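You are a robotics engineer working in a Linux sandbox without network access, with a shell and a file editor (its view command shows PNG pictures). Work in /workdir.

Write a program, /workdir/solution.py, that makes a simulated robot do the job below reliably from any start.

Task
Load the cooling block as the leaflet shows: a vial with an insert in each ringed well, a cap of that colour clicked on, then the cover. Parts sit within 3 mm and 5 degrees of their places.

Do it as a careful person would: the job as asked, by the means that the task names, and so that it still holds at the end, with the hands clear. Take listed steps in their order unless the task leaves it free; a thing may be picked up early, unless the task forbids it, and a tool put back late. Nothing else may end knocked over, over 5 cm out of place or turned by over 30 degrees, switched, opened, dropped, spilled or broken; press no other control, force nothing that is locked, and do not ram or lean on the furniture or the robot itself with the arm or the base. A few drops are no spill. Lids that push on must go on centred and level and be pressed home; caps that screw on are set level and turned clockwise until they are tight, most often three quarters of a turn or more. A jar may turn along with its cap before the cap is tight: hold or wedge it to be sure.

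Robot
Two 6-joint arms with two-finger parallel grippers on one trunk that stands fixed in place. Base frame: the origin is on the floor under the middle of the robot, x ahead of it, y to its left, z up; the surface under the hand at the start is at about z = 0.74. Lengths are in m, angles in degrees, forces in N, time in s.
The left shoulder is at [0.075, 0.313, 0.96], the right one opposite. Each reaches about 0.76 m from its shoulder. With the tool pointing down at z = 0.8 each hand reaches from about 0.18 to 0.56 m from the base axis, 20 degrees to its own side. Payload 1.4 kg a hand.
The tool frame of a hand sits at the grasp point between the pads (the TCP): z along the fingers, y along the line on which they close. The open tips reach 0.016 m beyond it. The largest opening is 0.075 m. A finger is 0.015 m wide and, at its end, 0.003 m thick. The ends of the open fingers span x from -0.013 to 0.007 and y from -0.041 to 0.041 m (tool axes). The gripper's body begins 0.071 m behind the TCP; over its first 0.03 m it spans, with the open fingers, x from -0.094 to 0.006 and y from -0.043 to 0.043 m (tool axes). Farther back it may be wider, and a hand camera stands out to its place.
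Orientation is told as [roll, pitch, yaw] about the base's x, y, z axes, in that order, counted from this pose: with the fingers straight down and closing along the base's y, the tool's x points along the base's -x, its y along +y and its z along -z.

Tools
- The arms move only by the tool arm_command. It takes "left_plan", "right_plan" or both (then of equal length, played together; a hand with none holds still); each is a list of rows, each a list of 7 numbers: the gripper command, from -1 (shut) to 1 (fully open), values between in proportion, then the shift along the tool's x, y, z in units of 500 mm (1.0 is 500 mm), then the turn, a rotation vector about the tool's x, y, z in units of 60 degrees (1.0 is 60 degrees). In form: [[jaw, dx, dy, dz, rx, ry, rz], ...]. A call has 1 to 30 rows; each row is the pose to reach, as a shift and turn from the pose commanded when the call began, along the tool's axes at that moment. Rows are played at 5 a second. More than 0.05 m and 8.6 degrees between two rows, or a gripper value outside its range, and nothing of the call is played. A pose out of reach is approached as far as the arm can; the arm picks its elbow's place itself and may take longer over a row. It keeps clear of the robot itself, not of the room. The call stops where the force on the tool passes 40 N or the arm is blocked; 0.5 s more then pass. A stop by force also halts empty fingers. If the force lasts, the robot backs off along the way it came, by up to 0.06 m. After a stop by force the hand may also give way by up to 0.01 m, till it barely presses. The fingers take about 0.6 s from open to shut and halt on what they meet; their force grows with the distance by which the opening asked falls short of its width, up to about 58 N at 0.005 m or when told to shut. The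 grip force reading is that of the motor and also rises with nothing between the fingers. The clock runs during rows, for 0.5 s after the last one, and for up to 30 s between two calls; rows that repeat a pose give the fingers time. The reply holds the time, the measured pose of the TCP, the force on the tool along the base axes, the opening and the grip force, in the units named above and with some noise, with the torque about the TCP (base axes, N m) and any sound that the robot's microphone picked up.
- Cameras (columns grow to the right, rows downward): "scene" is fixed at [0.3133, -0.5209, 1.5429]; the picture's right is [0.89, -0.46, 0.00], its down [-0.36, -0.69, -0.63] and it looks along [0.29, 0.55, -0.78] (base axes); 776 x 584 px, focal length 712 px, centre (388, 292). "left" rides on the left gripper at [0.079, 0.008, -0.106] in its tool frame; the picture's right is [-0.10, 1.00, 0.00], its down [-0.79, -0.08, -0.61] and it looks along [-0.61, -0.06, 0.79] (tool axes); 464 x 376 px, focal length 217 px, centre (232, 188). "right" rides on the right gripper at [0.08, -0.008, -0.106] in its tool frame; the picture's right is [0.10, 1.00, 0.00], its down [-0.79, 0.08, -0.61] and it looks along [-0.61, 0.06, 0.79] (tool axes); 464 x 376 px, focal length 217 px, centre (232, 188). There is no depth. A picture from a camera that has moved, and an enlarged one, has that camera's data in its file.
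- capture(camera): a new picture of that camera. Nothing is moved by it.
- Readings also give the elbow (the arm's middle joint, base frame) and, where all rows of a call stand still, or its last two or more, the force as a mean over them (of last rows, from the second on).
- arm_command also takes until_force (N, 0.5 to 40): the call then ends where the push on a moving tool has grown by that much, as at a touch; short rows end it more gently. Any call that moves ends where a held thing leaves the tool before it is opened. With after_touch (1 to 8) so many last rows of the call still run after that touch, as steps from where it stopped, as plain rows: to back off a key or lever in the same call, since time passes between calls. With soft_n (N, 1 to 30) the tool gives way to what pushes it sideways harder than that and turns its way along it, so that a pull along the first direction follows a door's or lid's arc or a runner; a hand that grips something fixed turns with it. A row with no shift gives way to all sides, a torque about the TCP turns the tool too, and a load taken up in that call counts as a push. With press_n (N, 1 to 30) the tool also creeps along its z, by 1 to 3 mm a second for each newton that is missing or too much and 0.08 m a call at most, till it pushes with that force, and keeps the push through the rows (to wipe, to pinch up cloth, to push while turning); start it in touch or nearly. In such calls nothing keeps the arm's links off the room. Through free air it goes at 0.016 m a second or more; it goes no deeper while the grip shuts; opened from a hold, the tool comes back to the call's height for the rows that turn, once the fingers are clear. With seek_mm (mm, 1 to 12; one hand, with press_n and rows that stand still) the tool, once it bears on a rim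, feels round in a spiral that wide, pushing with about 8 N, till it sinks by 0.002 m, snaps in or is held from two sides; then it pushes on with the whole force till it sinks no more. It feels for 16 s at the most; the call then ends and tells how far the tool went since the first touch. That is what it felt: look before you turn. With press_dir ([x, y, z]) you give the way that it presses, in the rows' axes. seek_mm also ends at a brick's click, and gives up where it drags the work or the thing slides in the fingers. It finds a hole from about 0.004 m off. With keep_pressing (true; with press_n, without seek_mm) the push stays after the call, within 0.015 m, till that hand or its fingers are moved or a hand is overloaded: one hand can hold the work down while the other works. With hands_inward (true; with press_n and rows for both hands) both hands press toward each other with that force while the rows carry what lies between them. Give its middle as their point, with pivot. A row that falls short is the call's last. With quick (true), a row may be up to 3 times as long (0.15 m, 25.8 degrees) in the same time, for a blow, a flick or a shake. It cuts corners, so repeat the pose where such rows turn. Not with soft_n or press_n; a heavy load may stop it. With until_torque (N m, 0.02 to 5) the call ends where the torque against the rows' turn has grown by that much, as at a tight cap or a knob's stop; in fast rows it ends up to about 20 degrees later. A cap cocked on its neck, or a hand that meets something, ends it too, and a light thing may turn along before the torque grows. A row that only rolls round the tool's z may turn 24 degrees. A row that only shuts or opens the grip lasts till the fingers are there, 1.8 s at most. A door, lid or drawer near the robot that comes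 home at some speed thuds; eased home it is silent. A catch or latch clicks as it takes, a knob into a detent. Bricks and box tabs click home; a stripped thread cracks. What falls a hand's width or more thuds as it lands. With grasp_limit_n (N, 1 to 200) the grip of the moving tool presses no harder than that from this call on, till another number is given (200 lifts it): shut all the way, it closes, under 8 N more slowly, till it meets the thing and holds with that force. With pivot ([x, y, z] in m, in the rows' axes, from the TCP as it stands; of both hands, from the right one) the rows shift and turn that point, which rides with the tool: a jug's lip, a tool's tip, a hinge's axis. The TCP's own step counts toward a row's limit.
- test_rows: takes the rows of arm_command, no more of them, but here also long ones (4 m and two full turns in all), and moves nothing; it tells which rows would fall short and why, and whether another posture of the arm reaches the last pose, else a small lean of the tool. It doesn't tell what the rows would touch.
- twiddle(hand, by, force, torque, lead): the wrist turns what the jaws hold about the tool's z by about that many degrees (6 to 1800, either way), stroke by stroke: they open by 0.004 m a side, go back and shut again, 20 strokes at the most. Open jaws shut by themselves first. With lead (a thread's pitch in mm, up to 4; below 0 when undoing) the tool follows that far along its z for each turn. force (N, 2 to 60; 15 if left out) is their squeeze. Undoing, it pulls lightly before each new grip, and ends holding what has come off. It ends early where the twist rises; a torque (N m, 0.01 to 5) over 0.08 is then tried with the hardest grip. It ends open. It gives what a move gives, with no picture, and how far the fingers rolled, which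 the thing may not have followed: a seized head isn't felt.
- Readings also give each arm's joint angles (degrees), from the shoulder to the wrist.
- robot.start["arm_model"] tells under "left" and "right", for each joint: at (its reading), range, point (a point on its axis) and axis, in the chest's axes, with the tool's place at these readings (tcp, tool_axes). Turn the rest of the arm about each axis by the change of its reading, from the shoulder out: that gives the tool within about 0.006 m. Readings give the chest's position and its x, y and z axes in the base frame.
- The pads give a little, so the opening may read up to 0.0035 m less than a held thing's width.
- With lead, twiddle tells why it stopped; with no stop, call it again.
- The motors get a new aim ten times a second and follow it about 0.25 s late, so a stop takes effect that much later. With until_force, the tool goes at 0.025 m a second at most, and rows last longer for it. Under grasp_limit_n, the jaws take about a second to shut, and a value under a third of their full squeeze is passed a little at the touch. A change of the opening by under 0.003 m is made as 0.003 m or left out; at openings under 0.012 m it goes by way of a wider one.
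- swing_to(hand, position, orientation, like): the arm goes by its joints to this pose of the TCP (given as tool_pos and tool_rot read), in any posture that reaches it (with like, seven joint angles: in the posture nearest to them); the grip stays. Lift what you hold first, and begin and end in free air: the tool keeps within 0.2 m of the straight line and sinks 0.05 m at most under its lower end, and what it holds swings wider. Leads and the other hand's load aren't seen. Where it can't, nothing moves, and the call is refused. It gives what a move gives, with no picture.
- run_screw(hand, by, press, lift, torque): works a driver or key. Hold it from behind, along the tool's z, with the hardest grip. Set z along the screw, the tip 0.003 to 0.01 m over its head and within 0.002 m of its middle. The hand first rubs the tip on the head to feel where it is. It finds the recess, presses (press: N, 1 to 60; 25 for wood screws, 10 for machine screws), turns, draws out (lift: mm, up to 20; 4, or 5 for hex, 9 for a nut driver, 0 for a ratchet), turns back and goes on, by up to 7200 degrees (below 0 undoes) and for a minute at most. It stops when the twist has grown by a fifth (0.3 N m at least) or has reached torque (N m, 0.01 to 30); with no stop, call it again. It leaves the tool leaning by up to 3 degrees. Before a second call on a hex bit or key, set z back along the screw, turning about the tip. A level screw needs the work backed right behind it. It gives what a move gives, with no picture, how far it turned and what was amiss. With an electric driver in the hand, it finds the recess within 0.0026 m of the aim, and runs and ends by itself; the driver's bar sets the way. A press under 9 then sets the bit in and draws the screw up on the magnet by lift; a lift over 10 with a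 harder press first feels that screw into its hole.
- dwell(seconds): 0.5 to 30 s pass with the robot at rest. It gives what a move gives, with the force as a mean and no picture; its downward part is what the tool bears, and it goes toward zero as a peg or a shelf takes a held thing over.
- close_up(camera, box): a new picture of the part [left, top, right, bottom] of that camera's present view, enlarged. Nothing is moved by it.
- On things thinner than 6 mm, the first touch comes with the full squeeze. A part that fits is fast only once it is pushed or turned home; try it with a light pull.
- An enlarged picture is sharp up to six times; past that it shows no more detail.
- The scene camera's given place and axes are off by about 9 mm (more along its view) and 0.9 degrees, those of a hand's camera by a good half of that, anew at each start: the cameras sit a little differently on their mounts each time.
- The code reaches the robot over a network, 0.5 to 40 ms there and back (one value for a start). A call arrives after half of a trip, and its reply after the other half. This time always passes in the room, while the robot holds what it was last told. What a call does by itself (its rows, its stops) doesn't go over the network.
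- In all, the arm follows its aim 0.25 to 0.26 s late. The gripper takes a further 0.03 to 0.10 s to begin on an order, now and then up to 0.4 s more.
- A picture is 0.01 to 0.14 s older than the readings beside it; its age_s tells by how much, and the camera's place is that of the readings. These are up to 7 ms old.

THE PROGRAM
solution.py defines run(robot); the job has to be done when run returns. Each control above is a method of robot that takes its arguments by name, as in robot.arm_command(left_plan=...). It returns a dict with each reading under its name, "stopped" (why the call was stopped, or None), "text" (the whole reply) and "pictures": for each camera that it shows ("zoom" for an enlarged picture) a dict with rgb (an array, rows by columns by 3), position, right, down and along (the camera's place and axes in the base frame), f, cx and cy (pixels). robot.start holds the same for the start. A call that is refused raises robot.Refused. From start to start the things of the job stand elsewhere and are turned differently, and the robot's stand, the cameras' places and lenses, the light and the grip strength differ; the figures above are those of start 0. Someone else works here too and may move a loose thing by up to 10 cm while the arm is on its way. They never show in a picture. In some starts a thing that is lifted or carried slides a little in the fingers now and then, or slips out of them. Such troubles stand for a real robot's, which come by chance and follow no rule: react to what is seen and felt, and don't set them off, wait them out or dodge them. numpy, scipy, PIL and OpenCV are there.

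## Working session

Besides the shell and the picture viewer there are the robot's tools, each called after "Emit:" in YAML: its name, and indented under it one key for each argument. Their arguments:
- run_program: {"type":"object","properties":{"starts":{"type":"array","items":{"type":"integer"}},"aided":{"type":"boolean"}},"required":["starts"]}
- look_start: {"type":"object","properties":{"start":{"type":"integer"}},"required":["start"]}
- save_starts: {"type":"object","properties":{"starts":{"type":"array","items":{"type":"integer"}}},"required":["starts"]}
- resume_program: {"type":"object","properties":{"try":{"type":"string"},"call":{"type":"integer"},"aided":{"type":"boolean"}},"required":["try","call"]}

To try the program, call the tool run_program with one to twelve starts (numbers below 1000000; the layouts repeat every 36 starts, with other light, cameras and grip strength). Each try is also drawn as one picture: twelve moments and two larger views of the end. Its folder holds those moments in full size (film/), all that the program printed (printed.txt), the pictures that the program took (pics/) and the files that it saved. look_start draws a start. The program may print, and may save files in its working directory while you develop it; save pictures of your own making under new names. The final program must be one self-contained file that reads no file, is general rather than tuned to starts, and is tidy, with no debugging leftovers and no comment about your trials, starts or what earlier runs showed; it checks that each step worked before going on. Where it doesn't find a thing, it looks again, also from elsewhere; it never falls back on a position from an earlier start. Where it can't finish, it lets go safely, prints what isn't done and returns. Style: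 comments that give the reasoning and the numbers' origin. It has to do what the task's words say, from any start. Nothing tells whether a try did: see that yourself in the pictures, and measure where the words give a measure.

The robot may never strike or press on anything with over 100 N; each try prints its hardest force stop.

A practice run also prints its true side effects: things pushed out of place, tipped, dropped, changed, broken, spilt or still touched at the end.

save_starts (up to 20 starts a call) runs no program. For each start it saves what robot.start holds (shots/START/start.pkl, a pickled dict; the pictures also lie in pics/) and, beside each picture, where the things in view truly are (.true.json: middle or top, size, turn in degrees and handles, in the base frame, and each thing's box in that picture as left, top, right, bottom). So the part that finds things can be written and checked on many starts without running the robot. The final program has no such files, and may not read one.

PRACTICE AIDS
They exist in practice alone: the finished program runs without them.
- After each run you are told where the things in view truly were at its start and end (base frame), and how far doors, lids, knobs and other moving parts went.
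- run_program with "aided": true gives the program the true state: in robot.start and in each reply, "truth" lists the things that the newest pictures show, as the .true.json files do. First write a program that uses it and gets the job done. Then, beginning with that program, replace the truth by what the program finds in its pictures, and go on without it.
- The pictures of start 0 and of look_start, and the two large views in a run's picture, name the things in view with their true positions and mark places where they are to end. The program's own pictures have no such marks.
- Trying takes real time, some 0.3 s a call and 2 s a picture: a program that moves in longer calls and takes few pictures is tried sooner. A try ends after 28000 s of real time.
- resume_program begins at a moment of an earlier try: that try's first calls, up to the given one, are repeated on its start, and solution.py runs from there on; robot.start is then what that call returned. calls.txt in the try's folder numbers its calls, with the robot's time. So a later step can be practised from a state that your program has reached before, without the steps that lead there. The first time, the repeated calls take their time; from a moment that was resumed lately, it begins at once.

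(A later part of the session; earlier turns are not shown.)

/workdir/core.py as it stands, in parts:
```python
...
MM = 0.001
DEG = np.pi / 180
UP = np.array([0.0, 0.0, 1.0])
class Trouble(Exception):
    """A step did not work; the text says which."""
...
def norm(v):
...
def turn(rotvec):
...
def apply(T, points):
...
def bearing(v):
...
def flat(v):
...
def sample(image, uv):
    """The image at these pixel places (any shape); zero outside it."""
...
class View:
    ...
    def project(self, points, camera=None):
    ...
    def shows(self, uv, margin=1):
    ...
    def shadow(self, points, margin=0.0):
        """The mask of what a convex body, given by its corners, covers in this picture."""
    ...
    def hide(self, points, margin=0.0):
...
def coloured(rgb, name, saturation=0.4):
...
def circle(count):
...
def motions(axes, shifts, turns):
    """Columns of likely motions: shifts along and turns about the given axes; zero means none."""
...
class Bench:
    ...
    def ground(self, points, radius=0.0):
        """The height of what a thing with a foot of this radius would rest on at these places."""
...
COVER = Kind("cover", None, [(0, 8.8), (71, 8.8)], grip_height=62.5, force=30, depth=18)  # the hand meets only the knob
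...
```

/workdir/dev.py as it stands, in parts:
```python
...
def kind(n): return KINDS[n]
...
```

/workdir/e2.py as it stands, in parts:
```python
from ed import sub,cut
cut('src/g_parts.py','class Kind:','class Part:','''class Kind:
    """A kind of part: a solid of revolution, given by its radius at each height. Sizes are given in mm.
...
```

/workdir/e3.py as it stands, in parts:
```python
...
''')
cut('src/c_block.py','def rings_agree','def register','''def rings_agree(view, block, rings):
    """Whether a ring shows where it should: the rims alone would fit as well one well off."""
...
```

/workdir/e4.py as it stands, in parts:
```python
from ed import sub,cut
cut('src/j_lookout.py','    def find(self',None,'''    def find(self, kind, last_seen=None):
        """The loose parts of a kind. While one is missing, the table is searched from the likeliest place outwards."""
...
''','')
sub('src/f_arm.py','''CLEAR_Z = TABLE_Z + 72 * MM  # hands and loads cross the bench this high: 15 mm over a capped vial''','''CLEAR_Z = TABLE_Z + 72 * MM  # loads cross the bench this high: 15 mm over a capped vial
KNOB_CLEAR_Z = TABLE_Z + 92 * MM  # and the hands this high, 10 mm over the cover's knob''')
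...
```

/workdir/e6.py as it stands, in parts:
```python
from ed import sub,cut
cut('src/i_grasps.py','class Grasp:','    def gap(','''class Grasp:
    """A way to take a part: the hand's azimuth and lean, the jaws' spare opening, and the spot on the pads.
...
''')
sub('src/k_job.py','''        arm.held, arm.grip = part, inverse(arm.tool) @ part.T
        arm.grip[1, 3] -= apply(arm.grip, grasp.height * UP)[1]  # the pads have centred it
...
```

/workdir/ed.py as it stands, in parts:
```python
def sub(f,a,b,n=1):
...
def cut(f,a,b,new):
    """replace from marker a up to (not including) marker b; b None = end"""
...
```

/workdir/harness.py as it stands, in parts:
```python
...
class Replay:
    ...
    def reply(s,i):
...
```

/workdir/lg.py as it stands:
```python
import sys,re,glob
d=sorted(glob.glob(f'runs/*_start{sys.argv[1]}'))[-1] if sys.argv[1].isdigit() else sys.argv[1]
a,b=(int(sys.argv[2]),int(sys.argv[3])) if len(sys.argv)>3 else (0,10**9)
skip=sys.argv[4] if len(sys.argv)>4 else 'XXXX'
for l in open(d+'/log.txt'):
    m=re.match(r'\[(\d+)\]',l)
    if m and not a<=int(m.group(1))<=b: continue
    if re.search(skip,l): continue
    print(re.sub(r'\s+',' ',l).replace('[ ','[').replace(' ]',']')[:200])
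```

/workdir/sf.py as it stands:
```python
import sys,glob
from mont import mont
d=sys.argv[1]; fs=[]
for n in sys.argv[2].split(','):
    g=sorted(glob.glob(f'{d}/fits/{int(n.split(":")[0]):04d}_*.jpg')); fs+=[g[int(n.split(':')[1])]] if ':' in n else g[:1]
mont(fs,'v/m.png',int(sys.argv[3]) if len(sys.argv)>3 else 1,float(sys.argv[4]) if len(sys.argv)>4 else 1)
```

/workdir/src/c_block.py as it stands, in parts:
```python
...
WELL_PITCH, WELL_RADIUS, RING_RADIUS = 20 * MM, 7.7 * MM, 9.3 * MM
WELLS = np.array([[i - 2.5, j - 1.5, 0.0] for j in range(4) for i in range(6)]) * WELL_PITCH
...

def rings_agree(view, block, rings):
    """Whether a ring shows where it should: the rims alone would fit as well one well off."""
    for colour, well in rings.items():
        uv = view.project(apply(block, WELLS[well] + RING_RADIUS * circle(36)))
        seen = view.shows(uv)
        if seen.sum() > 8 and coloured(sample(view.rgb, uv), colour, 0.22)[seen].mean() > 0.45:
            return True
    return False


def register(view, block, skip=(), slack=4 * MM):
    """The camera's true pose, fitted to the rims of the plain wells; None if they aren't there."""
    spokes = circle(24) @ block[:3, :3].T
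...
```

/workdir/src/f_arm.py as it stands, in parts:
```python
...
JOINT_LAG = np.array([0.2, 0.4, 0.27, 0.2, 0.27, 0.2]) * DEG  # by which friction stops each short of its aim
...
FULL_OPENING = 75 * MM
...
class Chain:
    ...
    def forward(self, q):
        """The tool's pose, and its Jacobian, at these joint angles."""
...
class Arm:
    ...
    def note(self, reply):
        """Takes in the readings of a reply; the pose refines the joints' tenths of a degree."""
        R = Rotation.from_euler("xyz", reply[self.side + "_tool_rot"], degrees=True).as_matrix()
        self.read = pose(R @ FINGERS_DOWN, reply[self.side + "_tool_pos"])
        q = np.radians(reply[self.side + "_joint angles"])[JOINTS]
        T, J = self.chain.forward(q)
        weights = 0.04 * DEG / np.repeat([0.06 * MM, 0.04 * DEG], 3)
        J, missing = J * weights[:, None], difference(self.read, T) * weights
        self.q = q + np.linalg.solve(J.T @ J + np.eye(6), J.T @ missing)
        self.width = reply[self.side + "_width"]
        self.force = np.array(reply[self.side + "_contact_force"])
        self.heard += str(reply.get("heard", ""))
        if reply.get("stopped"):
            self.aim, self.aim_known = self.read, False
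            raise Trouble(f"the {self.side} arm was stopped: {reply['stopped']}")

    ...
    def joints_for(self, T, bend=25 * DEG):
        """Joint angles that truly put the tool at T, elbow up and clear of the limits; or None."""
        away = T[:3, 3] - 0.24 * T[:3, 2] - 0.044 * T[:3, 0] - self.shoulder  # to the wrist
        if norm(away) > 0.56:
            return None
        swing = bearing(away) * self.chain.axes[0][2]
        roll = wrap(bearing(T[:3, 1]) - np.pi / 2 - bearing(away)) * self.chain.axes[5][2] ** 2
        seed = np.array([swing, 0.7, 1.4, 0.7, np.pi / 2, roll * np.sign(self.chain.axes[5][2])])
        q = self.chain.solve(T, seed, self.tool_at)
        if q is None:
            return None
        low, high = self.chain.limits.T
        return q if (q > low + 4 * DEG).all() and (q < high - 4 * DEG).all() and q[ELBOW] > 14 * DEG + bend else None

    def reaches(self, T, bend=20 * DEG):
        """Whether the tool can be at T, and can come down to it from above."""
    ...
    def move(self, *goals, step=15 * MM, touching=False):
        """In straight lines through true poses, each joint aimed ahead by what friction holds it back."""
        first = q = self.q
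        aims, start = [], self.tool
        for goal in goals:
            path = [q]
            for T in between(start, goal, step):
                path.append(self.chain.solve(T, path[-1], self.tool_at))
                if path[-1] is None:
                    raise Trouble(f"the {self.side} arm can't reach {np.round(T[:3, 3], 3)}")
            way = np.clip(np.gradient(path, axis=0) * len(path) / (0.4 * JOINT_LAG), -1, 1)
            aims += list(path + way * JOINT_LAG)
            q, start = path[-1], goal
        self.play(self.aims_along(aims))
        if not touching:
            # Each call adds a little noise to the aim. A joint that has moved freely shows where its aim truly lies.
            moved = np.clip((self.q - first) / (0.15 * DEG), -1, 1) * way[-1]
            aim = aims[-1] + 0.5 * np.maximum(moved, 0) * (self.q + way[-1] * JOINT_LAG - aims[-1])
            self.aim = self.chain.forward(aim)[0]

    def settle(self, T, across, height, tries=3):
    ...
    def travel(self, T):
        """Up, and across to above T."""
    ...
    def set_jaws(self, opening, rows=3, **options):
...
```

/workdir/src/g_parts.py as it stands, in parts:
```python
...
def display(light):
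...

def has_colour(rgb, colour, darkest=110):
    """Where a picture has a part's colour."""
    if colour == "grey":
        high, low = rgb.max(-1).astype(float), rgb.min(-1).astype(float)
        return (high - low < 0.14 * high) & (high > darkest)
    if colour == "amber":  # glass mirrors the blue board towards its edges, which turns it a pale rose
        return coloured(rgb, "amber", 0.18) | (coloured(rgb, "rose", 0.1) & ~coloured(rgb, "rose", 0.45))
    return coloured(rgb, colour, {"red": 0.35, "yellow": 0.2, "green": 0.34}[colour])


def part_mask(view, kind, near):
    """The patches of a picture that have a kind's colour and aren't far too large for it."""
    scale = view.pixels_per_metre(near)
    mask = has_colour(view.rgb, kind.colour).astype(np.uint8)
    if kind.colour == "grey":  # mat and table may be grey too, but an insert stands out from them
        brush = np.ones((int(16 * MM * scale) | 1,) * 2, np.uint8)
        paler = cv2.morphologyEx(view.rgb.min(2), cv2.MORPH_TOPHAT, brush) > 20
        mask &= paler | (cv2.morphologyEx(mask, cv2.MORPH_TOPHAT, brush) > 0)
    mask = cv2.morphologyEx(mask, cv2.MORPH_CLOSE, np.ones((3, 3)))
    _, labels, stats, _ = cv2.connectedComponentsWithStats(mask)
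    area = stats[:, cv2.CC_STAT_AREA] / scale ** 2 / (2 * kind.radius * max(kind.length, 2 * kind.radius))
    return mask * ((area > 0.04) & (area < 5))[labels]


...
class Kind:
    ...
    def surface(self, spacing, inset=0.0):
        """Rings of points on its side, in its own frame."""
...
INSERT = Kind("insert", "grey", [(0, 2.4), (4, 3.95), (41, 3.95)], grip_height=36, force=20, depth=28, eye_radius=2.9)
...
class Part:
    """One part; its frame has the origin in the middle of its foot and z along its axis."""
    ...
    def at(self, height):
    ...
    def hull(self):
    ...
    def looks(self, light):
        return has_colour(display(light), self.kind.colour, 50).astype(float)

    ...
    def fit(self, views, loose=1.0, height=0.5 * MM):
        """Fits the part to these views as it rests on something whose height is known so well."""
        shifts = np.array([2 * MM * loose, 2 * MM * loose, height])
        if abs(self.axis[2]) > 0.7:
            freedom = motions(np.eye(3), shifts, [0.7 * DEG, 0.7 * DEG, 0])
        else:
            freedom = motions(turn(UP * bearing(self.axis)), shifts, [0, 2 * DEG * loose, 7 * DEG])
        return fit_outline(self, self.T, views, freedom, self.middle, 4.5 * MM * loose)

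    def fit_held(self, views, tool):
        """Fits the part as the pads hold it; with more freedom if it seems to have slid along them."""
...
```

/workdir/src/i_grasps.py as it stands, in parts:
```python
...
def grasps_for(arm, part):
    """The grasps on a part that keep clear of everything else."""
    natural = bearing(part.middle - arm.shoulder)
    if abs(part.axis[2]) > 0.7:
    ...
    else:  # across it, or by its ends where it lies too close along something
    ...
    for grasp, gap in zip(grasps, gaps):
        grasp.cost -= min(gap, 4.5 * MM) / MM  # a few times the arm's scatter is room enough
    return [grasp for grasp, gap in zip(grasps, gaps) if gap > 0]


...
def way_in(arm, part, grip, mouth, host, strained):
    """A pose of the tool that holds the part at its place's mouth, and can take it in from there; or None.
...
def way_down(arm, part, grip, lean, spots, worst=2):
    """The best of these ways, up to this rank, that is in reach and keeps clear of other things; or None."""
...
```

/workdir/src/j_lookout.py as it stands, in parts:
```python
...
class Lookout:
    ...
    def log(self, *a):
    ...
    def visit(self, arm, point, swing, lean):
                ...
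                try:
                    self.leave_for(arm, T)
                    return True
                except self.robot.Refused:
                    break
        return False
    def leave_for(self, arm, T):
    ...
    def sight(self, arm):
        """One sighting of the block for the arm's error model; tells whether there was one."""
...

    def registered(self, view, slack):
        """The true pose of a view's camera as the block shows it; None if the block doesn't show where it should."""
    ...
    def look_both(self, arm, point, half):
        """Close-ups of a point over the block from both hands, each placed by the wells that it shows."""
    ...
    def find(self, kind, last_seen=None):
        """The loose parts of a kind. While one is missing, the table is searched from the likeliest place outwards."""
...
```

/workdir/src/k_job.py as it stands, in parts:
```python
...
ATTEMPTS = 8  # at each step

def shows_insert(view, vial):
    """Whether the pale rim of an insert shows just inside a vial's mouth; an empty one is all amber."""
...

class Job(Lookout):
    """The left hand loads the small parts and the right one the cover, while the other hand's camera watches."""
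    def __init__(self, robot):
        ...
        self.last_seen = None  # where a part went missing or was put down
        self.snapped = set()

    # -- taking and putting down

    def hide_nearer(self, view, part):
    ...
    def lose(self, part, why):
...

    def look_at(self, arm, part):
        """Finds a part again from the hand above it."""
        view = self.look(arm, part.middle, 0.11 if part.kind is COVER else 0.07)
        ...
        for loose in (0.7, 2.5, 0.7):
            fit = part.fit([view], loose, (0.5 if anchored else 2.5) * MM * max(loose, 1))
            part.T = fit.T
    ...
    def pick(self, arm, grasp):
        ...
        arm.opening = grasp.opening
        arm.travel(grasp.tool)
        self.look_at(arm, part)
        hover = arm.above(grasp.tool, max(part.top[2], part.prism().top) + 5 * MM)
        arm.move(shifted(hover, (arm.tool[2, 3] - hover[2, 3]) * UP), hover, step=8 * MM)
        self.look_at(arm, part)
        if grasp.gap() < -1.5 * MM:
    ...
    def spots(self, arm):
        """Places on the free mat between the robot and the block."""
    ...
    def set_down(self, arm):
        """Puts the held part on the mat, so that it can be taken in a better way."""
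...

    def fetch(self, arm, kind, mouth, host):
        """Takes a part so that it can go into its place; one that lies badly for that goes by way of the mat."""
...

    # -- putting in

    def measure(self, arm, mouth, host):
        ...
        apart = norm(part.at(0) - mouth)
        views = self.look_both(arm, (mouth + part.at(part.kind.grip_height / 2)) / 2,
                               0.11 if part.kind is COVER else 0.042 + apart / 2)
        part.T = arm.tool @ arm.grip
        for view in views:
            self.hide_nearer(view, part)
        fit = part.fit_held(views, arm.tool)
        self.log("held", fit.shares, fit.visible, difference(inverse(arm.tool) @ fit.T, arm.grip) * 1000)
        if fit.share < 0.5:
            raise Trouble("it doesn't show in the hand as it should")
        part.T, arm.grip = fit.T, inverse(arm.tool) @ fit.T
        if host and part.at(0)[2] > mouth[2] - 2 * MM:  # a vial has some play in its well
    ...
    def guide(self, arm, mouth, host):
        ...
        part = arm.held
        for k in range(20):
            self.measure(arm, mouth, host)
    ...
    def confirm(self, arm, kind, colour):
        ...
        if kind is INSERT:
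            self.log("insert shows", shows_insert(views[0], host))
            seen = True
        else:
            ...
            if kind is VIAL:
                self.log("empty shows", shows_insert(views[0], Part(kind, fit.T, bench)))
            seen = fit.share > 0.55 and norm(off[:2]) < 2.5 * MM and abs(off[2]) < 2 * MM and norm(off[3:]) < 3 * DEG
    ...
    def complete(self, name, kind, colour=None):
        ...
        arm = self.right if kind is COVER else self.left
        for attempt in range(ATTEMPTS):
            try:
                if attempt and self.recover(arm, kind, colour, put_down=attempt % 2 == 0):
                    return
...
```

View /workdir/v/m.png

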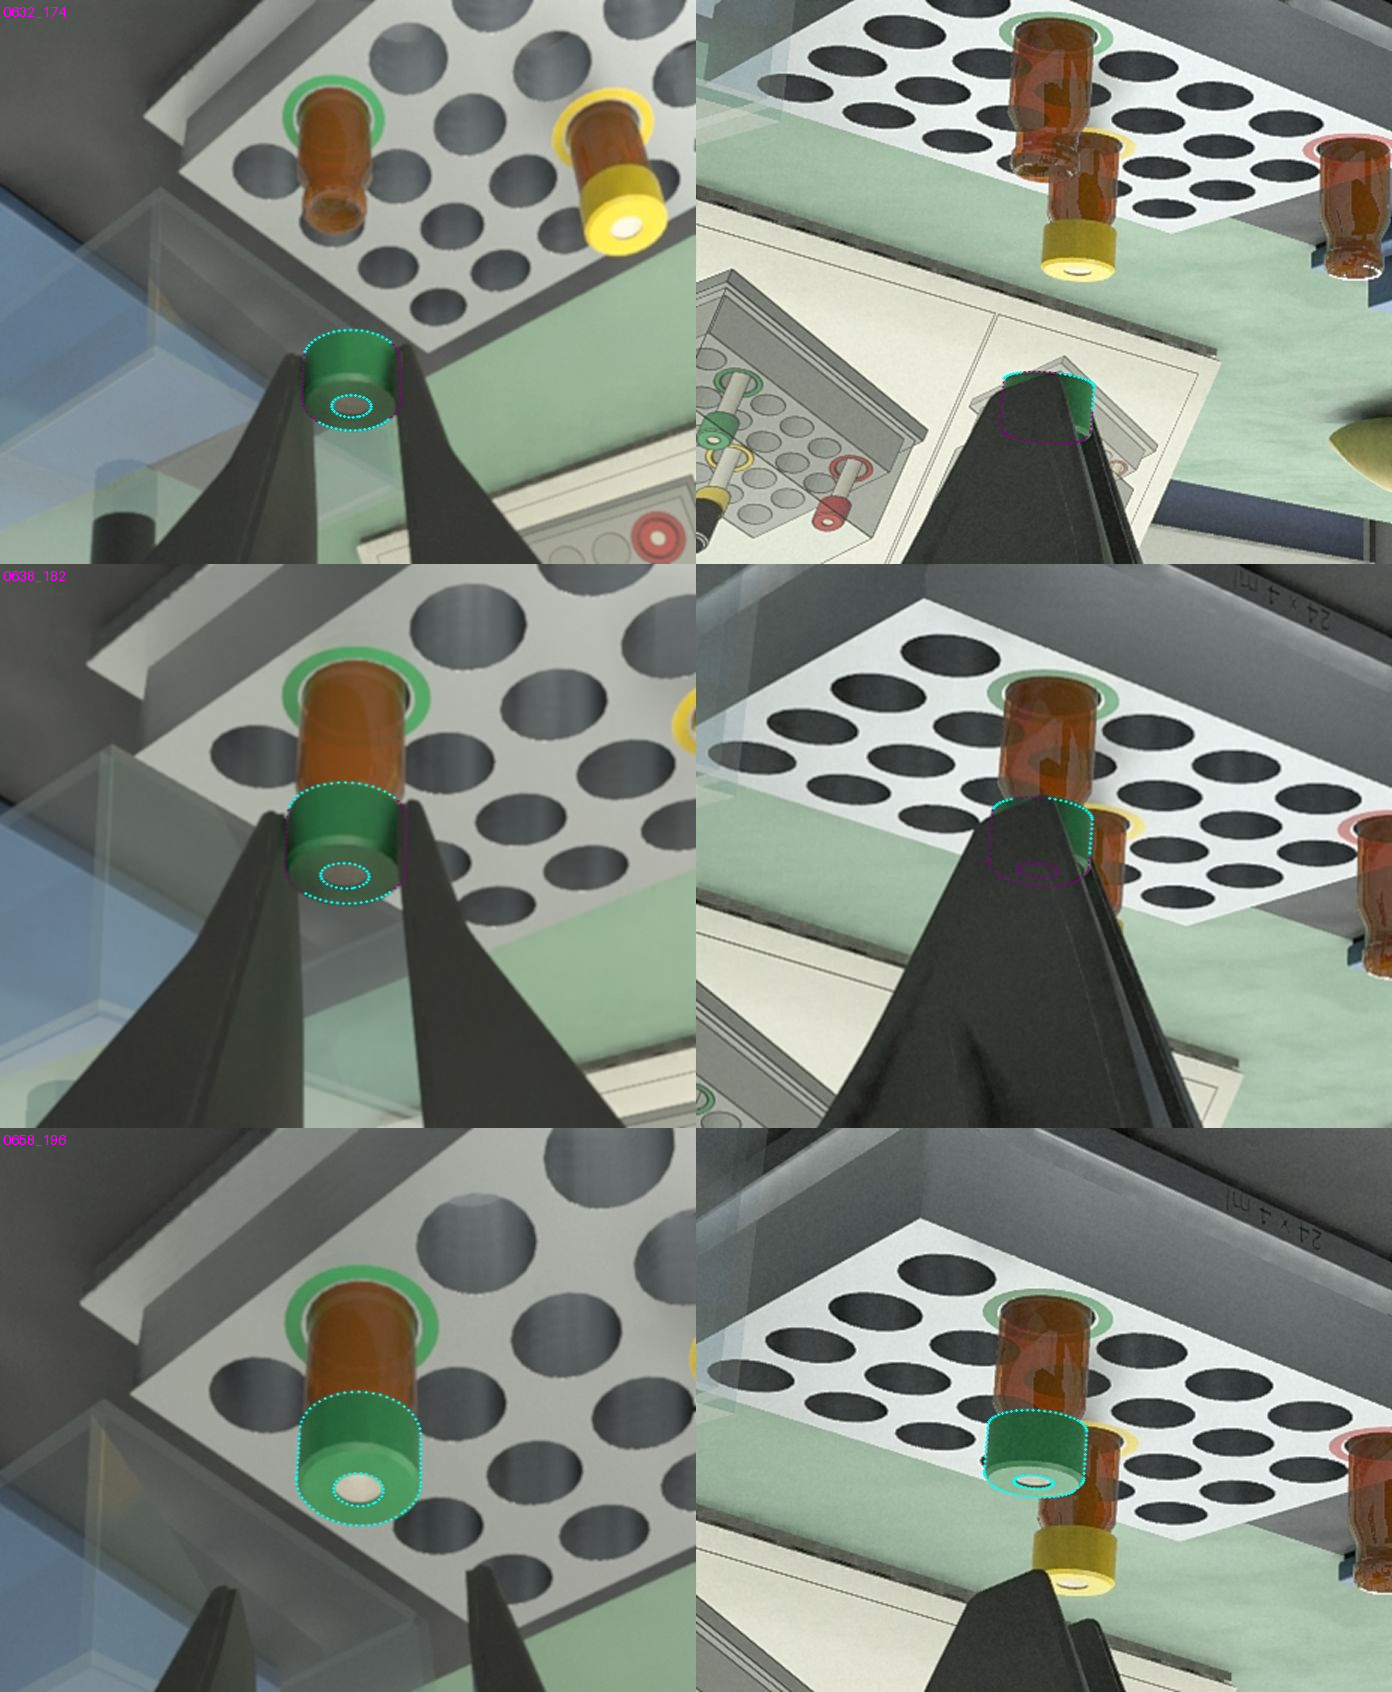

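```bash
cd /workdir && cat > e7.py <<'EOF'
from ed import *
# colours
cut('src/g_parts.py','def has_colour','def part_mask','''def has_colour(rgb, colour, strictness=1.0):
    """Where a picture has a part's colour; less strictly, also where shade or sheen dulls it."""
    if colour == "grey":
        high, low = rgb.max(-1).astype(float), rgb.min(-1).astype(float)
        return (high - low < 0.14 * high) & (high > 110 * strictness)
    if colour == "amber":  # glass mirrors the blue board towards its edges, which turns it a pale rose
        return coloured(rgb, "amber", 0.18) | (coloured(rgb, "rose", 0.1) & ~coloured(rgb, "rose", 0.45))
    return coloured(rgb, colour, strictness * {"red": 0.35, "yellow": 0.2, "green": 0.34}[colour])


''')
sub('src/g_parts.py','''        return has_colour(display(light), self.kind.colour, 50).astype(float)''','''        rgb = display(light)
        return 0.3 * has_colour(rgb, self.kind.colour) + 0.7 * has_colour(rgb, self.kind.colour, 0.45)''')
sub('src/g_parts.py','''        else:
            freedom = motions(turn(UP * bearing(self.axis)), shifts, [0, 2 * DEG * loose, 7 * DEG])''','''        else:  # it can slope only where its ends lie on different things
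            slope = 6 * DEG * (np.ptp(self.bench.ground(np.array([self.at(0), self.top]))) > 0)
            freedom = motions(turn(UP * bearing(self.axis)), shifts, [0, slope, 7 * DEG])''')
# rings
cut('src/c_block.py','def rings_agree','def register','''def rings_agree(view, block, rings):
    """Whether the rings show where they should, if any is in sight: the rims alone would fit as well one well off."""
    in_sight = 0
    for colour, well in rings.items():
        uv = view.project(apply(block, WELLS[well] + RING_RADIUS * circle(36)))
        if coloured(sample(view.rgb, uv), colour, 0.2).sum() > 6:  # a neighbour's ring would give three points
            return True
        in_sight += view.shows(uv).sum()
    return in_sight < 18


''')
# arm
sub('src/f_arm.py','''        if reply.get("stopped"):
            self.aim, self.aim_known = self.read, False
            raise Trouble(f"the {self.side} arm was stopped: {reply['stopped']}")''','''        hitch = reply.get("stopped") or next((reply[key] for key in reply if "out of reach" in key), None)
        if hitch:
            self.aim, self.aim_known = self.read, False
            raise Trouble(f"the {self.side} arm was stopped: {hitch}")''')
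sub('src/f_arm.py','''        away = T[:3, 3] - 0.24 * T[:3, 2] - 0.044 * T[:3, 0] - self.shoulder  # to the wrist
        if norm(away) > 0.56:
            return None''','''        wrist = T[:3, 3] - 0.24 * T[:3, 2] - 0.044 * T[:3, 0]
        away = wrist - self.shoulder
        if norm(away) > 0.56 or norm(flat(wrist)) < 0.22:  # too far for the arm, or too near the trunk
            return None''')
sub('src/f_arm.py','''            # Each call adds a little noise to the aim. A joint that has moved freely shows where its aim truly lies.
            moved = np.clip((self.q - first) / (0.15 * DEG), -1, 1) * way[-1]
            aim = aims[-1] + 0.5 * np.maximum(moved, 0) * (self.q + way[-1] * JOINT_LAG - aims[-1])
            self.aim = self.chain.forward(aim)[0]''','''            # Each call adds a little noise to the aim. A joint that has moved freely shows where its
            # aim truly lies, and the aim of one that has stuck can't be much farther off than its lag.
            moved = np.clip((self.q - first) / (0.15 * DEG), -1, 1) * way[-1]
            aim = aims[-1] + 0.5 * np.maximum(moved, 0) * (self.q + way[-1] * JOINT_LAG - aims[-1])
            self.aim = self.chain.forward(np.clip(aim, self.q - 1.3 * JOINT_LAG, self.q + 1.3 * JOINT_LAG))[0]''')
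sub('src/j_lookout.py','''            self.leave_for(arm, T)
            self.sight(arm)
            self.watcher = arm''','''            self.leave_for(arm, T)
            arm.set_jaws(FULL_OPENING)  # clears its camera's view
            self.sight(arm)
            self.watcher = arm''')
# job
cut('src/k_job.py','def shows_insert','class Job','''def pale_in_mouth(view, vial):
    """How pale it is just inside a vial's mouth, where the rim of an insert would be."""
    rim = 3.3 * MM * circle(36)
    rim = rim[rim @ (view.eye - vial.top) < 0]  # its far side isn't hidden by the glass
    points = vial.top + rim[:, None] - np.linspace(0, 3 * MM, 7)[:, None] * UP
    return np.median(sample(view.rgb, view.project(points)).min(2).max(1))


''')
sub('src/k_job.py','''            self.log("insert shows", shows_insert(views[0], host))
            seen = True''','''            self.log("insert shows", pale_in_mouth(views[0], host))
            seen = pale_in_mouth(views[0], host) > 95  # amber glass gives about 35 of 255, an insert about 190''')
sub('src/k_job.py','shows_insert(views[0], Part(kind, fit.T, bench))','pale_in_mouth(views[0], Part(kind, fit.T, bench))')
sub('src/k_job.py','''        for view in views:
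            self.hide_nearer(view, part)
        fit = part.fit_held(views, arm.tool)
''','''        for view in views:
            self.hide_nearer(view, part)
        unhidden = [view.hidden for view in views]
        for view in views if part.kind is INSERT else ():  # the vial's rim would pass for its foot
            view.hide(apply(host.T, host.kind.surface(2 * MM)), 1 * MM)
        fit = part.fit_held(views, arm.tool)
''')
sub('src/k_job.py','''            for view in views:
                view.hide(apply(part.T, part.hull()))
''','''            for view, hidden in zip(views, unhidden):
                view.hidden = hidden | view.shadow(apply(part.T, part.hull()))
''')
sub('src/k_job.py','''    def look_at(self, arm, part):
        """Finds a part again from the hand above it."""''','''    def look_at(self, arm, part, near):
        """Finds a part again from the hand above it. Only from near does its size tell how far away it is."""''')
sub('src/k_job.py','(0.5 if anchored else 2.5) * MM * max(loose, 1))','(2.5 if near and not anchored else 0.5) * MM * max(loose, 1))')
sub('src/k_job.py','''        arm.travel(grasp.tool)
        self.look_at(arm, part)''','''        arm.travel(grasp.tool)
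        self.look_at(arm, part, near=False)''')
sub('src/k_job.py','''step=8 * MM)
        self.look_at(arm, part)''','''step=8 * MM)
        self.look_at(arm, part, near=True)''')
sub('src/k_job.py','''        views = self.look_both(arm, (mouth + part.at(part.kind.grip_height / 2)) / 2,
                               0.11 if part.kind is COVER else 0.042 + apart / 2)''','''        views = self.look_both(arm, (mouth + part.at(part.kind.grip_height / 2)) / 2 - 5 * MM * UP,
                               0.11 if part.kind is COVER else 0.047 + apart / 2)''')
sub('src/k_job.py','for k in range(20):','for k in range(30):')
cut('src/k_job.py','    def fetch','    # -- putting in','''    def plan(self, arm, parts, mouth, host):
        """The cheapest grasp on any of these parts, and whether the part can go straight from it into its place."""
        best, least = None, np.inf
        # A little chance in the costs keeps a grasp that has failed from being tried over and over.
        grasps = [(grasp.cost + self.mishaps * self.chance.random(), grasp) for part in parts for grasp in grasps_for(arm, part)]
        grasps.sort(key=lambda pair: pair[0])
        lean = lean_of
        ways = [(0, True, lambda g: way_in(arm, g.part, g.grip, mouth, host, strained=False)),
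                (4, True, lambda g: way_in(arm, g.part, g.grip, mouth, host, strained=True))]
        ways += [(10 + 6 * worst, False, lambda g, worst=worst: way_down(arm, g.part, g.grip, lean(g.tool), self.spots(arm), worst))
                 for worst in (0, 1, 2)]
        for extra, direct, way in ways:
            for cost, grasp in grasps:
                if cost + extra >= least:
                    break
                if way(grasp) is not None and arm.reaches(grasp.tool):
                    best, least = (grasp, direct), cost + extra
        if not best:
            self.lose(parts[0], "there is no way to take it")
        return best

    def fetch(self, arm, kind, mouth, host):
        """Takes a part so that it can go into its place; one that lies badly for that goes by way of the mat."""
        for _ in range(4):
            parts, self.last_seen = self.find(kind, self.last_seen), None
            grasp, direct = self.plan(arm, parts, mouth, host)
            self.pick(arm, grasp)
            if direct:
                return
            self.set_down(arm)
        raise Trouble("it couldn't be taken the right way up")

''')
sub('src/k_job.py','''        self.snapped = set()
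''','''        self.snapped = set()
        self.mishaps = 0  # in the present step
        self.chance = np.random.default_rng(0)
''')
sub('src/k_job.py','''        for attempt in range(ATTEMPTS):
            try:''','''        for attempt in range(ATTEMPTS):
            self.mishaps = attempt
            try:''')
sub('src/i_grasps.py','''        grasp.cost -= min(gap, 4.5 * MM) / MM  # a few times the arm's scatter is room enough''','''        grasp.cost += np.interp(gap / MM, [0, 2, 4.5], [7, 2.5, 0])  # a few times the arm's scatter is room enough''')
EOF
python e7.py && ./build.sh && cat t17.py
```

```text
import pickle,sys,time
from core import *
from listing import things
np.set_printoptions(precision=2,suppress=True,linewidth=200)
class R: pass
import os; SGN=int(os.environ.get('SGN',90))
def setup(s):
    r=R(); r.start=pickle.load(open(f'shots/{s}/start.pkl','rb')); job=Job(r); b=job.bench
    T=things(s); get=lambda n:[t for t in T if t['name']==n]
    if not get('vial board') or not get('vial cooling block'): return None
    k=get('vial cooling block')[0]; b.block=pose(turn(UP*k['yaw']*DEG),[*k['centre'][:2],BLOCK_TOP_Z]); b.rings=dict(red=0,yellow=14,green=4); b.wall_x=b.block[0,3]+.095
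    k=get('vial board')[0]; b.board=Board(pose(turn(UP*k['yaw']*DEG),[*k['centre'][:2],BOARD_TOP_Z]))
    for t in T:
        n=t['name']; kind={'amber vial':VIAL,'vial insert':INSERT}.get(n) or (CAPS[n.split()[0]] if 'snap' in n else None)
        if kind:
            axis=UP if t['tilt']<20 else heading((t['yaw']+SGN)*DEG)
            c=np.array(t['centre']); c[2]=(0.748+kind.length/2) if t['tilt']<20 else TABLE_Z+kind.radius
            b.parts.append(Part(kind,axis_frame(axis,c-axis*kind.length/2),b))
        if n=='clear block cover': b.parts.append(Cover(pose(turn(UP*t['yaw']*DEG),np.array(t['centre'])-0.0355*UP),b))
    return job
def simulate(job,name,kind,colour,out):
    arm=job.right if kind is COVER else job.left; b=job.bench
    def pick(arm,g):
        out.append(f"{kind.name[:3]}:sw{wrap(azimuth_of(g.tool)-bearing(g.part.middle-arm.shoulder))/DEG:.0f},l{lean_of(g.tool)/DEG:.0f},g{g.gap()*1000:.1f}"+("SK" if g.skew else "")+("END" if g.ends else ""))
        arm.ln=lean_of(g.tool); arm.held,arm.grip=g.part,g.grip; b.parts.remove(g.part)
    def set_down(arm):
        T=way_down(arm,arm.held,arm.grip,arm.ln,job.spots(arm)); p=arm.held; P=T@arm.grip; a=P[:3,2]
        out.append(f"->down(sw{wrap(azimuth_of(T)-bearing(T[:3,3]-arm.shoulder))/DEG:.0f},l{lean_of(T)/DEG:.0f},az{a[2]:.2f})")
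        m=flat(apply(P,p.kind.length/2*UP))
        if kind is COVER: p.T=P
        elif a[2]>.7: p.T=pose(np.eye(3),m+TABLE_Z*UP)
        else: a=unit(flat(a)); p.T=axis_frame(a,m+(TABLE_Z+kind.radius)*UP-a*kind.length/2)
        b.parts.append(p); arm.held=None
    job.pick,job.set_down=pick,set_down; job.find=lambda k,l:job.loose(k)
    mouth,host=job.place_of(kind,colour)
    job.fetch(arm,kind,mouth,host)
    T=next(T for T in (way_in(arm,arm.held,arm.grip,mouth,host,x) for x in (False,True)) if T is not None)
    out[-1]+=f">{wrap(azimuth_of(T)-bearing(mouth-arm.shoulder))/DEG:.0f},{lean_of(T)/DEG:.0f},b{arm.joints_for(T,0)[2]/DEG-14:.0f}"
    p=arm.held; arm.held=None; p.T=pose(np.eye(3),mouth-{VIAL:.018,INSERT:.0425}.get(kind,.0075)*UP); b.parts.append(p); job.loaded.setdefault(colour,[]).append(p)
if __name__=='__main__':
  for s in map(int,sys.argv[1:]) if len(sys.argv)>1 else range(36):
    job=setup(s)
    if not job: continue
    out=[]; t=time.time()
    for step in job.steps():
        try: simulate(job,*step,out)
        except Exception as e: out.append(f'FAIL {step[0]} {e!r}'); break
    print(s,round(time.time()-t),' '.join(out),flush=True)
```

Emit:
run_program:
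  starts: [80,73,107]

```text
start 80: the program ran to its end; ended at 503 s after 498 calls; force stops 0; side effects: none; picture: runs/022_start80/film.png
truly, at the start (base frame, m): amber vial middle [0.523, 0.247, 0.77], turned -81.0 degrees; vial insert middle [0.48, 0.241, 0.768], turned -81.0 degrees; amber vial middle [0.53, 0.203, 0.77], turned -81.0 degrees; vial insert middle [0.487, 0.196, 0.768], turned -81.0 degrees; amber vial middle [0.537, 0.159, 0.77], turned -81.0 degrees; vial insert middle [0.494, 0.152, 0.768], turned -81.0 degrees; clear block cover middle [0.5, -0.166, 0.782], turned -95.0 degrees; red snap cap middle [0.454, 0.145, 0.752], turned -81.0 degrees; yellow snap cap middle [0.44, 0.234, 0.752], turned -81.0 degrees; green snap cap middle [0.447, 0.19, 0.752], turned -81.0 degrees; vial cooling block middle [0.49, -0.01, 0.753], turned -90.0 degrees; vial board middle [0.495, 0.197, 0.752], turned -81.0 degrees; cover board middle [0.474, -0.212, 0.744], turned -97.0 degrees; yellow duster middle [0.608, 0.396, 0.757], its own corners [[0.501, 0.466, 0.741], [0.505, 0.363, 0.741], [0.697, 0.387, 0.741], [0.648, 0.505, 0.741]], 33% lying open
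truly, at the end (base frame, m): amber vial middle [0.46, 0.04, 0.77], turned -100.0 degrees; vial insert middle [0.499, 0.0, 0.771], turned -103.0 degrees; amber vial middle [0.5, 0.0, 0.77], turned -100.0 degrees; vial insert middle [0.327, 0.108, 0.76], turned -105.0 degrees; amber vial middle [0.46, -0.041, 0.77], turned -101.0 degrees; vial insert middle [0.46, -0.041, 0.771], turned -97.0 degrees; clear block cover middle [0.5, -0.166, 0.782], turned -95.0 degrees; red snap cap middle [0.454, 0.145, 0.752], turned -81.0 degrees; yellow snap cap middle [0.439, 0.234, 0.752], turned -81.0 degrees; green snap cap middle [0.447, 0.19, 0.752], turned -81.0 degrees; cover board middle [0.474, -0.212, 0.744], turned -97.0 degrees; vial board middle [0.494, 0.197, 0.752], turned -81.0 degrees; yellow duster middle [0.608, 0.396, 0.757], its own corners [[0.501, 0.466, 0.741], [0.505, 0.363, 0.741], [0.697, 0.387, 0.741], [0.648, 0.505, 0.741]], 33% lying open; vial cooling block middle [0.49, -0.01, 0.753], turned -90.0 degrees
the insert in the yellow well: it doesn't show in the hand as it should
the insert in the red well: it doesn't show in the hand as it should
the insert in the red well: it doesn't show in the hand as it should
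the insert in the red well: it isn't where it was
the insert in the red well: it isn't where it was
the insert in the red well: it isn't where it was
the insert in the red well: it isn't where it was
the insert in the red well: it isn't where it was
the insert in the red well: it isn't where it was
Traceback (most recent call last):
  File "/workdir/dev.py", line 43, in run
    dump(job,r,k); job.log('#### step',k,step[0],round(time.time()-t0)); job.complete(*step)
                                                                         ~~~~~~~~~~~~^^^^^^^
  File "/workdir/core.py", line 2045, in complete
    raise Trouble(f"{ATTEMPTS} attempts failed")
core.Trouble: 8 attempts failed

start 73: the program ran to its end; ended at 1176 s after 1089 calls; force stops 0; side effects: none; picture: runs/022_start73/film.png
truly, at the start (base frame, m): amber vial middle [0.535, 0.239, 0.77], turned -91.0 degrees; vial insert middle [0.491, 0.24, 0.768], turned -91.0 degrees; amber vial middle [0.534, 0.194, 0.77], turned -91.0 degrees; vial insert middle [0.49, 0.195, 0.768], turned -91.0 degrees; amber vial middle [0.523, 0.103, 0.747], turned -10.0 degrees; vial insert middle [0.49, 0.15, 0.768], turned -91.0 degrees; clear block cover middle [0.496, -0.23, 0.783], turned -166.0 degrees; red snap cap middle [0.45, 0.151, 0.752], turned -91.0 degrees; yellow snap cap middle [0.451, 0.241, 0.752], turned -91.0 degrees; green snap cap middle [0.45, 0.196, 0.752], turned -91.0 degrees; vial cooling block middle [0.49, -0.01, 0.753], turned -90.0 degrees; cover board middle [0.498, -0.191, 0.744], turned -84.0 degrees; yellow duster middle [0.608, 0.396, 0.757], its own corners [[0.501, 0.466, 0.741], [0.505, 0.363, 0.741], [0.697, 0.387, 0.741], [0.648, 0.505, 0.741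]], 33% lying open; vial board middle [0.498, 0.195, 0.752], turned -91.0 degrees
truly, at the end (base frame, m): amber vial middle [0.46, -0.04, 0.77], turned -121.0 degrees; vial insert middle [0.328, 0.109, 0.76], turned -143.0 degrees; amber vial middle [0.5, -0.001, 0.77], turned -106.0 degrees; vial insert middle [0.46, -0.041, 0.771], turned -111.0 degrees; amber vial middle [0.46, 0.04, 0.77], turned -127.0 degrees; vial insert middle [0.5, 0.0, 0.771], turned -97.0 degrees; clear block cover middle [0.496, -0.23, 0.783], turned -166.0 degrees; red snap cap middle [0.45, 0.151, 0.752], turned -91.0 degrees; yellow snap cap middle [0.452, 0.241, 0.752], turned -91.0 degrees; green snap cap middle [0.451, 0.196, 0.752], turned -91.0 degrees; vial board middle [0.499, 0.195, 0.752], turned -91.0 degrees; cover board middle [0.498, -0.191, 0.744], turned -84.0 degrees; yellow duster middle [0.608, 0.396, 0.757], its own corners [[0.501, 0.466, 0.741], [0.505, 0.363, 0.741], [0.697, 0.387, 0.741], [0.648, 0.505, 0.741]], 33% lying open; vial cooling block middle [0.49, -0.01, 0.753], turned -90.0 degrees
the vial in the red well: it doesn't show in the hand as it should
the vial in the red well: it doesn't show in its place
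the insert in the red well: the vial doesn't show in its well
the insert in the red well: it doesn't go in
the insert in the red well: it doesn't go in
the insert in the red well: it doesn't go in
the insert in the red well: it doesn't go in
the insert in the red well: it doesn't go in
the insert in the red well: it doesn't go in
the insert in the red well: it doesn't go in
Traceback (most recent call last):
  File "/workdir/dev.py", line 43, in run
    dump(job,r,k); job.log('#### step',k,step[0],round(time.time()-t0)); job.complete(*step)
                                                                         ~~~~~~~~~~~~^^^^^^^
  File "/workdir/core.py", line 2045, in complete
    raise Trouble(f"{ATTEMPTS} attempts failed")
core.Trouble: 8 attempts failed

start 107: the program ran to its end; ended at 554 s after 444 calls; force stops 0; side effects: none; picture: runs/022_start107/film.png
truly, at the start (base frame, m): amber vial middle [0.437, 0.212, 0.77], turned -52.0 degrees; vial insert middle [0.483, 0.226, 0.768], turned -86.0 degrees; amber vial middle [0.53, 0.184, 0.77], turned -86.0 degrees; vial insert middle [0.486, 0.181, 0.768], turned -86.0 degrees; amber vial middle [0.533, 0.139, 0.77], turned -86.0 degrees; vial insert middle [0.489, 0.136, 0.768], turned -86.0 degrees; clear block cover middle [0.482, -0.28, 0.783], turned 82.0 degrees; red snap cap middle [0.449, 0.133, 0.752], turned -86.0 degrees; yellow snap cap middle [0.438, 0.255, 0.748], turned -177.0 degrees; green snap cap middle [0.446, 0.178, 0.752], turned -86.0 degrees; vial cooling block middle [0.49, -0.01, 0.753], turned -90.0 degrees; vial board middle [0.494, 0.181, 0.752], turned -86.0 degrees; cover board middle [0.481, -0.229, 0.744], turned -120.0 degrees; yellow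 duster middle [0.608, 0.396, 0.757], its own corners [[0.501, 0.466, 0.741], [0.504, 0.364, 0.741], [0.697, 0.387, 0.741], [0.648, 0.505, 0.741]], 33% lying open; vial set leaflet middle [0.739, -0.115, 0.873], turned -78.0 degrees
truly, at the end (base frame, m): amber vial middle [0.461, 0.04, 0.77], turned -70.0 degrees; vial insert middle [0.461, -0.04, 0.771], turned -114.0 degrees; amber vial middle [0.461, -0.04, 0.77], turned -106.0 degrees; vial insert middle [0.461, 0.04, 0.771], turned -98.0 degrees; amber vial middle [0.501, 0.0, 0.77], turned -90.0 degrees; clear block cover middle [0.491, -0.009, 0.783], turned 90.0 degrees; red snap cap middle [0.461, 0.04, 0.79], turned -115.0 degrees; yellow snap cap middle [0.501, 0.0, 0.79], turned 44.0 degrees; green snap cap middle [0.461, -0.04, 0.79], turned -93.0 degrees; cover board middle [0.481, -0.229, 0.744], turned -120.0 degrees; vial board middle [0.494, 0.181, 0.752], turned -86.0 degrees; yellow duster middle [0.608, 0.396, 0.757], its own corners [[0.501, 0.466, 0.741], [0.504, 0.364, 0.741], [0.697, 0.387, 0.741], [0.648, 0.505, 0.741]], 33% lying open; vial cooling block middle [0.491, -0.01, 0.753], turned -90.0 degrees; vial set leaflet middle [0.739, -0.115, 0.873], turned -78.0 degrees
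the yellow cap: the left arm was stopped: stopped in row 4 (left hand): the arm was blocked; the commanded pose is now the measured one
the yellow cap: the left arm was stopped: stopped in row 4 (left hand): the arm was blocked; the commanded pose is now the measured one
the green cap: there is no way to take it
done 440 304
```

```bash
cd /workdir && python lg.py 80 130 400 'board|survey' | cut -c1-150
```

```text
[131] placed [0.88 0.61] [105 132] [-0.08 -0.3 0.02 4.79 1.97 0.] 
[131] empty shows 38.0 
[131] #### step 2 the vial in the red well 77 
[131] == pick vial az -6.3 lean 28.0 0.0247 [1. 0. 13.] gap 15.2 cost 0 
[134] look vial True 0.903 [103] [0.08 0.45 0.1 3.24 5.14 -0.] 
[136] look vial True 0.972 [109] [0.1 0.12 0.12 3.67 6.11 0.] 
[139] at grasp [0.95 1.51 1.01 1.79 0. 2.42] 
[140] grip 13.6 
[141] way in: az -27.8 lean 28.7 
[145] held [0.84 0.89] [81 84] [0.28 0.29 -2.14 -33.69 -3.24 18.41] 
[145] error [-2.52 2.14 45.76] turn [1.84 -1.02 0.] [-1.7 0.8 0.6] 
[148] held [0.8 0.89] [84 85] [-0.21 -0.01 0.34 14.32 -14.06 -7.52] 
[148] error [-0.96 -1.1 2.64] turn [-0.99 -0.37 0.] [-0.9 -0.5 0.8] 
[151] held [0.73 0.91] [60 55] [-0.13 0.03 0.04 -3.92 1.77 2.04] 
[151] error [0.72 0.64 -1.28] turn [0.31 -0.02 0.] [-1. 0. 3.4] 
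[155] held [0.74 0.78] [50 46] [-0.22 -0.15 -0.28 21.55 7.92 -11.47] 
[155] error [-0.18 0.26 -5.27] turn [-0.8 1.22 -0.] [0.3 0.5 0.6] 
[155] in after 3 
[156] down [-0.47 -0.73 -16.09] [0.2 -0.4 1.1] 
[160] placed [0.84 0.6] [111 134] [-0.21 0.48 0.25 0.21 -9.08 0.] 
[160] empty shows 39.0 
[160] #### step 3 the insert in the yellow well 99 
[160] == pick insert az -8.0 lean 28.0 0.0179 [1. 0. 13.] gap 25.6 cost 0 
[163] look insert True 0.957 [93] [-0.8 0.52 0.33 -4.27 -6.06 0.] 
[165] look insert True 0.845 [110] [-0.78 0.72 0.52 -3.81 -6.06 0.] 
[166] at grasp [0.51 -0.13 0.91 -0.01 1.32 -1.89] 
[167] grip 6.5 
[168] way in: az -29.1 lean 27.9 
[172] held [0.76 0.23] [74 79] [2.28 0.31 -5.77 -2.28 147.25 1.2] 
[172] TROUBLE the insert in the yellow well it doesn't show in the hand as it should 
[173] way in: az -29.1 lean 27.9 
[176] held [0.67 0.46] [93 92] [-1. 0.16 2.38 -7.65 0.76 3.98] 
[176] vial [0.92 0.96] [95 89] [-0.1 0.35 0. -1.03 -2.13 0.] 
[176] error [1.72 0.44 15.58] turn [0.78 -0.1 0.] [1. -1.4 -0.1] 
[179] held [0.67 0.73] [67 77] [-0.18 -0.16 -0.67 11.13 1.88 -5.95] 
[179] vial [0.85 0.92] [89 85] [0.09 0.15 0. 3.84 -5.23 -0.] 
[179] error [-1.38 -0.08 2.58] turn [-0.38 0.52 -0.] [0.2 0.6 0.7] 
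[182] held [0.67 0.5] [54 56] [-0.18 0.11 0.1 -7.84 -9. 4.09] 
[182] error [1.38 0.83 -6.22] turn [0.14 -0.85 0.] [0.1 -0.4 -0.3] 
[182] in after 2 
[183] down [0.44 0.82 -29.87] [-1.8 1.4 -0.3] 
[187] insert shows 214.0 
[187] #### step 4 the insert in the green well 120 
[187] == pick insert az -18.7 lean 28.0 0.0179 [1. 0. 13.] gap 19.2 cost 0 
[190] look insert True 0.978 [92] [-0.7 0.41 0.13 -2.57 -6.47 -0.] 
[192] look insert True 0.812 [96] [-0.25 0.14 0.12 -4.08 -3.4 -0.] 
[193] at grasp [0.9 -0.1 -0.12 -1.2 -2.07 0.21] 
[194] grip 6.5 
[195] way in: az -35.1 lean 27.0 
[199] held [0.47 0.79] [90 91] [-0.75 0.17 1.24 -6. 5.34 3.11] 
[199] vial [0.86 0.85] [95 106] [-0.03 -0.25 0. 5.95 2.76 0.] 
[199] error [-1.5 0.9 16.51] turn [0.86 0.28 -0.] [-1.2 1.3 -1.3] 
[202] held [0.55 0.75] [73 76] [0.58 -0.15 0.54 7.04 11.88 -3.7] 
[202] vial [0.87 0.79] [89 101] [-0.08 -0.03 0. 5.78 3.22 0.] 
[202] error [-1.45 -0.74 2.34] turn [0.19 0.9 -0.] [-1. 0.3 -0.2] 
[205] held [0.58 0.56] [55 57] [-0.48 0.06 -0.85 -3.28 -1.27 1.75] 
[205] error [0.91 0.42 -5.29] turn [0.03 -0.13 0.] [-0.5 -0.3 -0.3] 
[205] in after 2 
[206] down [0.06 -1.31 -27.88] [0.2 0.4 0.5] 
[210] insert shows 216.5 
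[210] #### step 5 the insert in the red well 135 
[210] == pick insert az -13.4 lean 28.0 0.0179 [1. 0. 13.] gap 25.7 cost 0 
[213] look insert True 0.989 [92] [-0.63 0.07 0.1 1.05 -7.62 0.] 
[215] look insert True 0.938 [96] [0.05 0.11 0.06 -2.89 -6.03 0.] 
[218] at grasp [0.89 0.31 -0.57 -1.95 -2.04 2.82] 
[219] grip 6.2 
[220] way in: az -27.8 lean 27.3 
[224] held [0.41 0.67] [95 95] [-1. 0.32 0.66 -3.35 22.85 1.79] 
[224] vial [0.87 0.83] [95 110] [-0.39 0.25 0. -4.82 -0.16 0.] 
[224] error [2.36 -1.34 18.68] turn [1.02 1.12 -0.] [-1.3 0.9 -0.4] 
[227] held [0.38 0.59] [79 83] [0.02 -0. 0.77 0.33 -15.71 -0.17] 
[227] TROUBLE the insert in the red well it doesn't show in the hand as it should 
[229] way in: az -27.8 lean 28.6 
[232] held [0.45 0.9] [97 96] [-0.06 0.01 0.14 -0.81 -2.03 0.44] 
[232] vial [0.92 0.81] [95 107] [0.07 0.1 0. -1.07 -2.81 0.] 
[232] error [0.39 0.63 20.39] turn [-0.05 -0.26 0.] [-1. -0.7 -0.1] 
[235] held [0.37 0.55] [76 80] [0.38 -0.03 0.66 2.6 -1.45 -1.41] 
[235] TROUBLE the insert in the red well it doesn't show in the hand as it should 
[237] set down [323.58 113.9 789.1] az -35.2 lean 28.5 [-0. -0. 1.] 
[241] down [0.84 -1.58 -0.53 -4.56 -7.25 0.39] 
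[255] == pick insert az -25.1 lean 28.0 0.0179 [1. 0. 13.] gap 93.1 cost 0.167 
[257] look insert False 0.549 [144] [-0.97 -0.42 0.76 2.25 5.67 0.01] 
[257] TROUBLE the insert in the red well it isn't where it was 
[267] insert shows 33.0 
[279] == pick insert az -25.1 lean 28.0 0.0179 [1. 0. 13.] gap 93.1 cost 0.167 
[281] look insert False 0.583 [144] [0.34 -0.94 -0.65 -0.78 9.12 -0.02] 
[283] look insert True 0.408 [142] [1.92 7.27 0.29 -6.92 -7.24 0.06] 
[283] TROUBLE the insert in the red well it isn't where it was 
[294] insert shows 35.0 
[333] == pick insert az -25.1 lean 24.0 0.0179 [1. 0. 13.] gap 89.3 cost 0.5 
[335] look insert False 0.625 [144] [3.16 -2.09 -2.34 -10.5 -31.45 0.11] 
[337] look insert True 0.261 [142] [0.39 8.96 0.47 31.88 -20.82 -0.39] 
[337] TROUBLE the insert in the red well it isn't where it was 
[348] insert shows 35.0 
[387] == pick insert az 4.9 lean 28.0 0.0179 [1. 0. 13.] gap 90.7 cost 0.667 
[389] look insert True 0.507 [144] [6.88 -0.52 -2.24 8.05 -72.5 -0.2] 
[389] TROUBLE the insert in the red well it isn't where it was 
[399] insert shows 35.0 
Traceback (most recent call last): 
 File "/workdir/dev.py", line 43, in run 
 dump(job,r,k); job.log('#### step',k,step[0],round(time.time()-t0)); job.complete(*step) 
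 ~~~~~~~~~~~~^^^^^^^ 
 File "/workdir/core.py", line 2045, in complete 
 raise Trouble(f"{ATTEMPTS} attempts failed") 
core.Trouble: 8 attempts failed 
```

```bash
cd /workdir && python sf.py runs/022_start80 172,224,235,257,283 2 0.7 && echo ok
```

```text
ok
```

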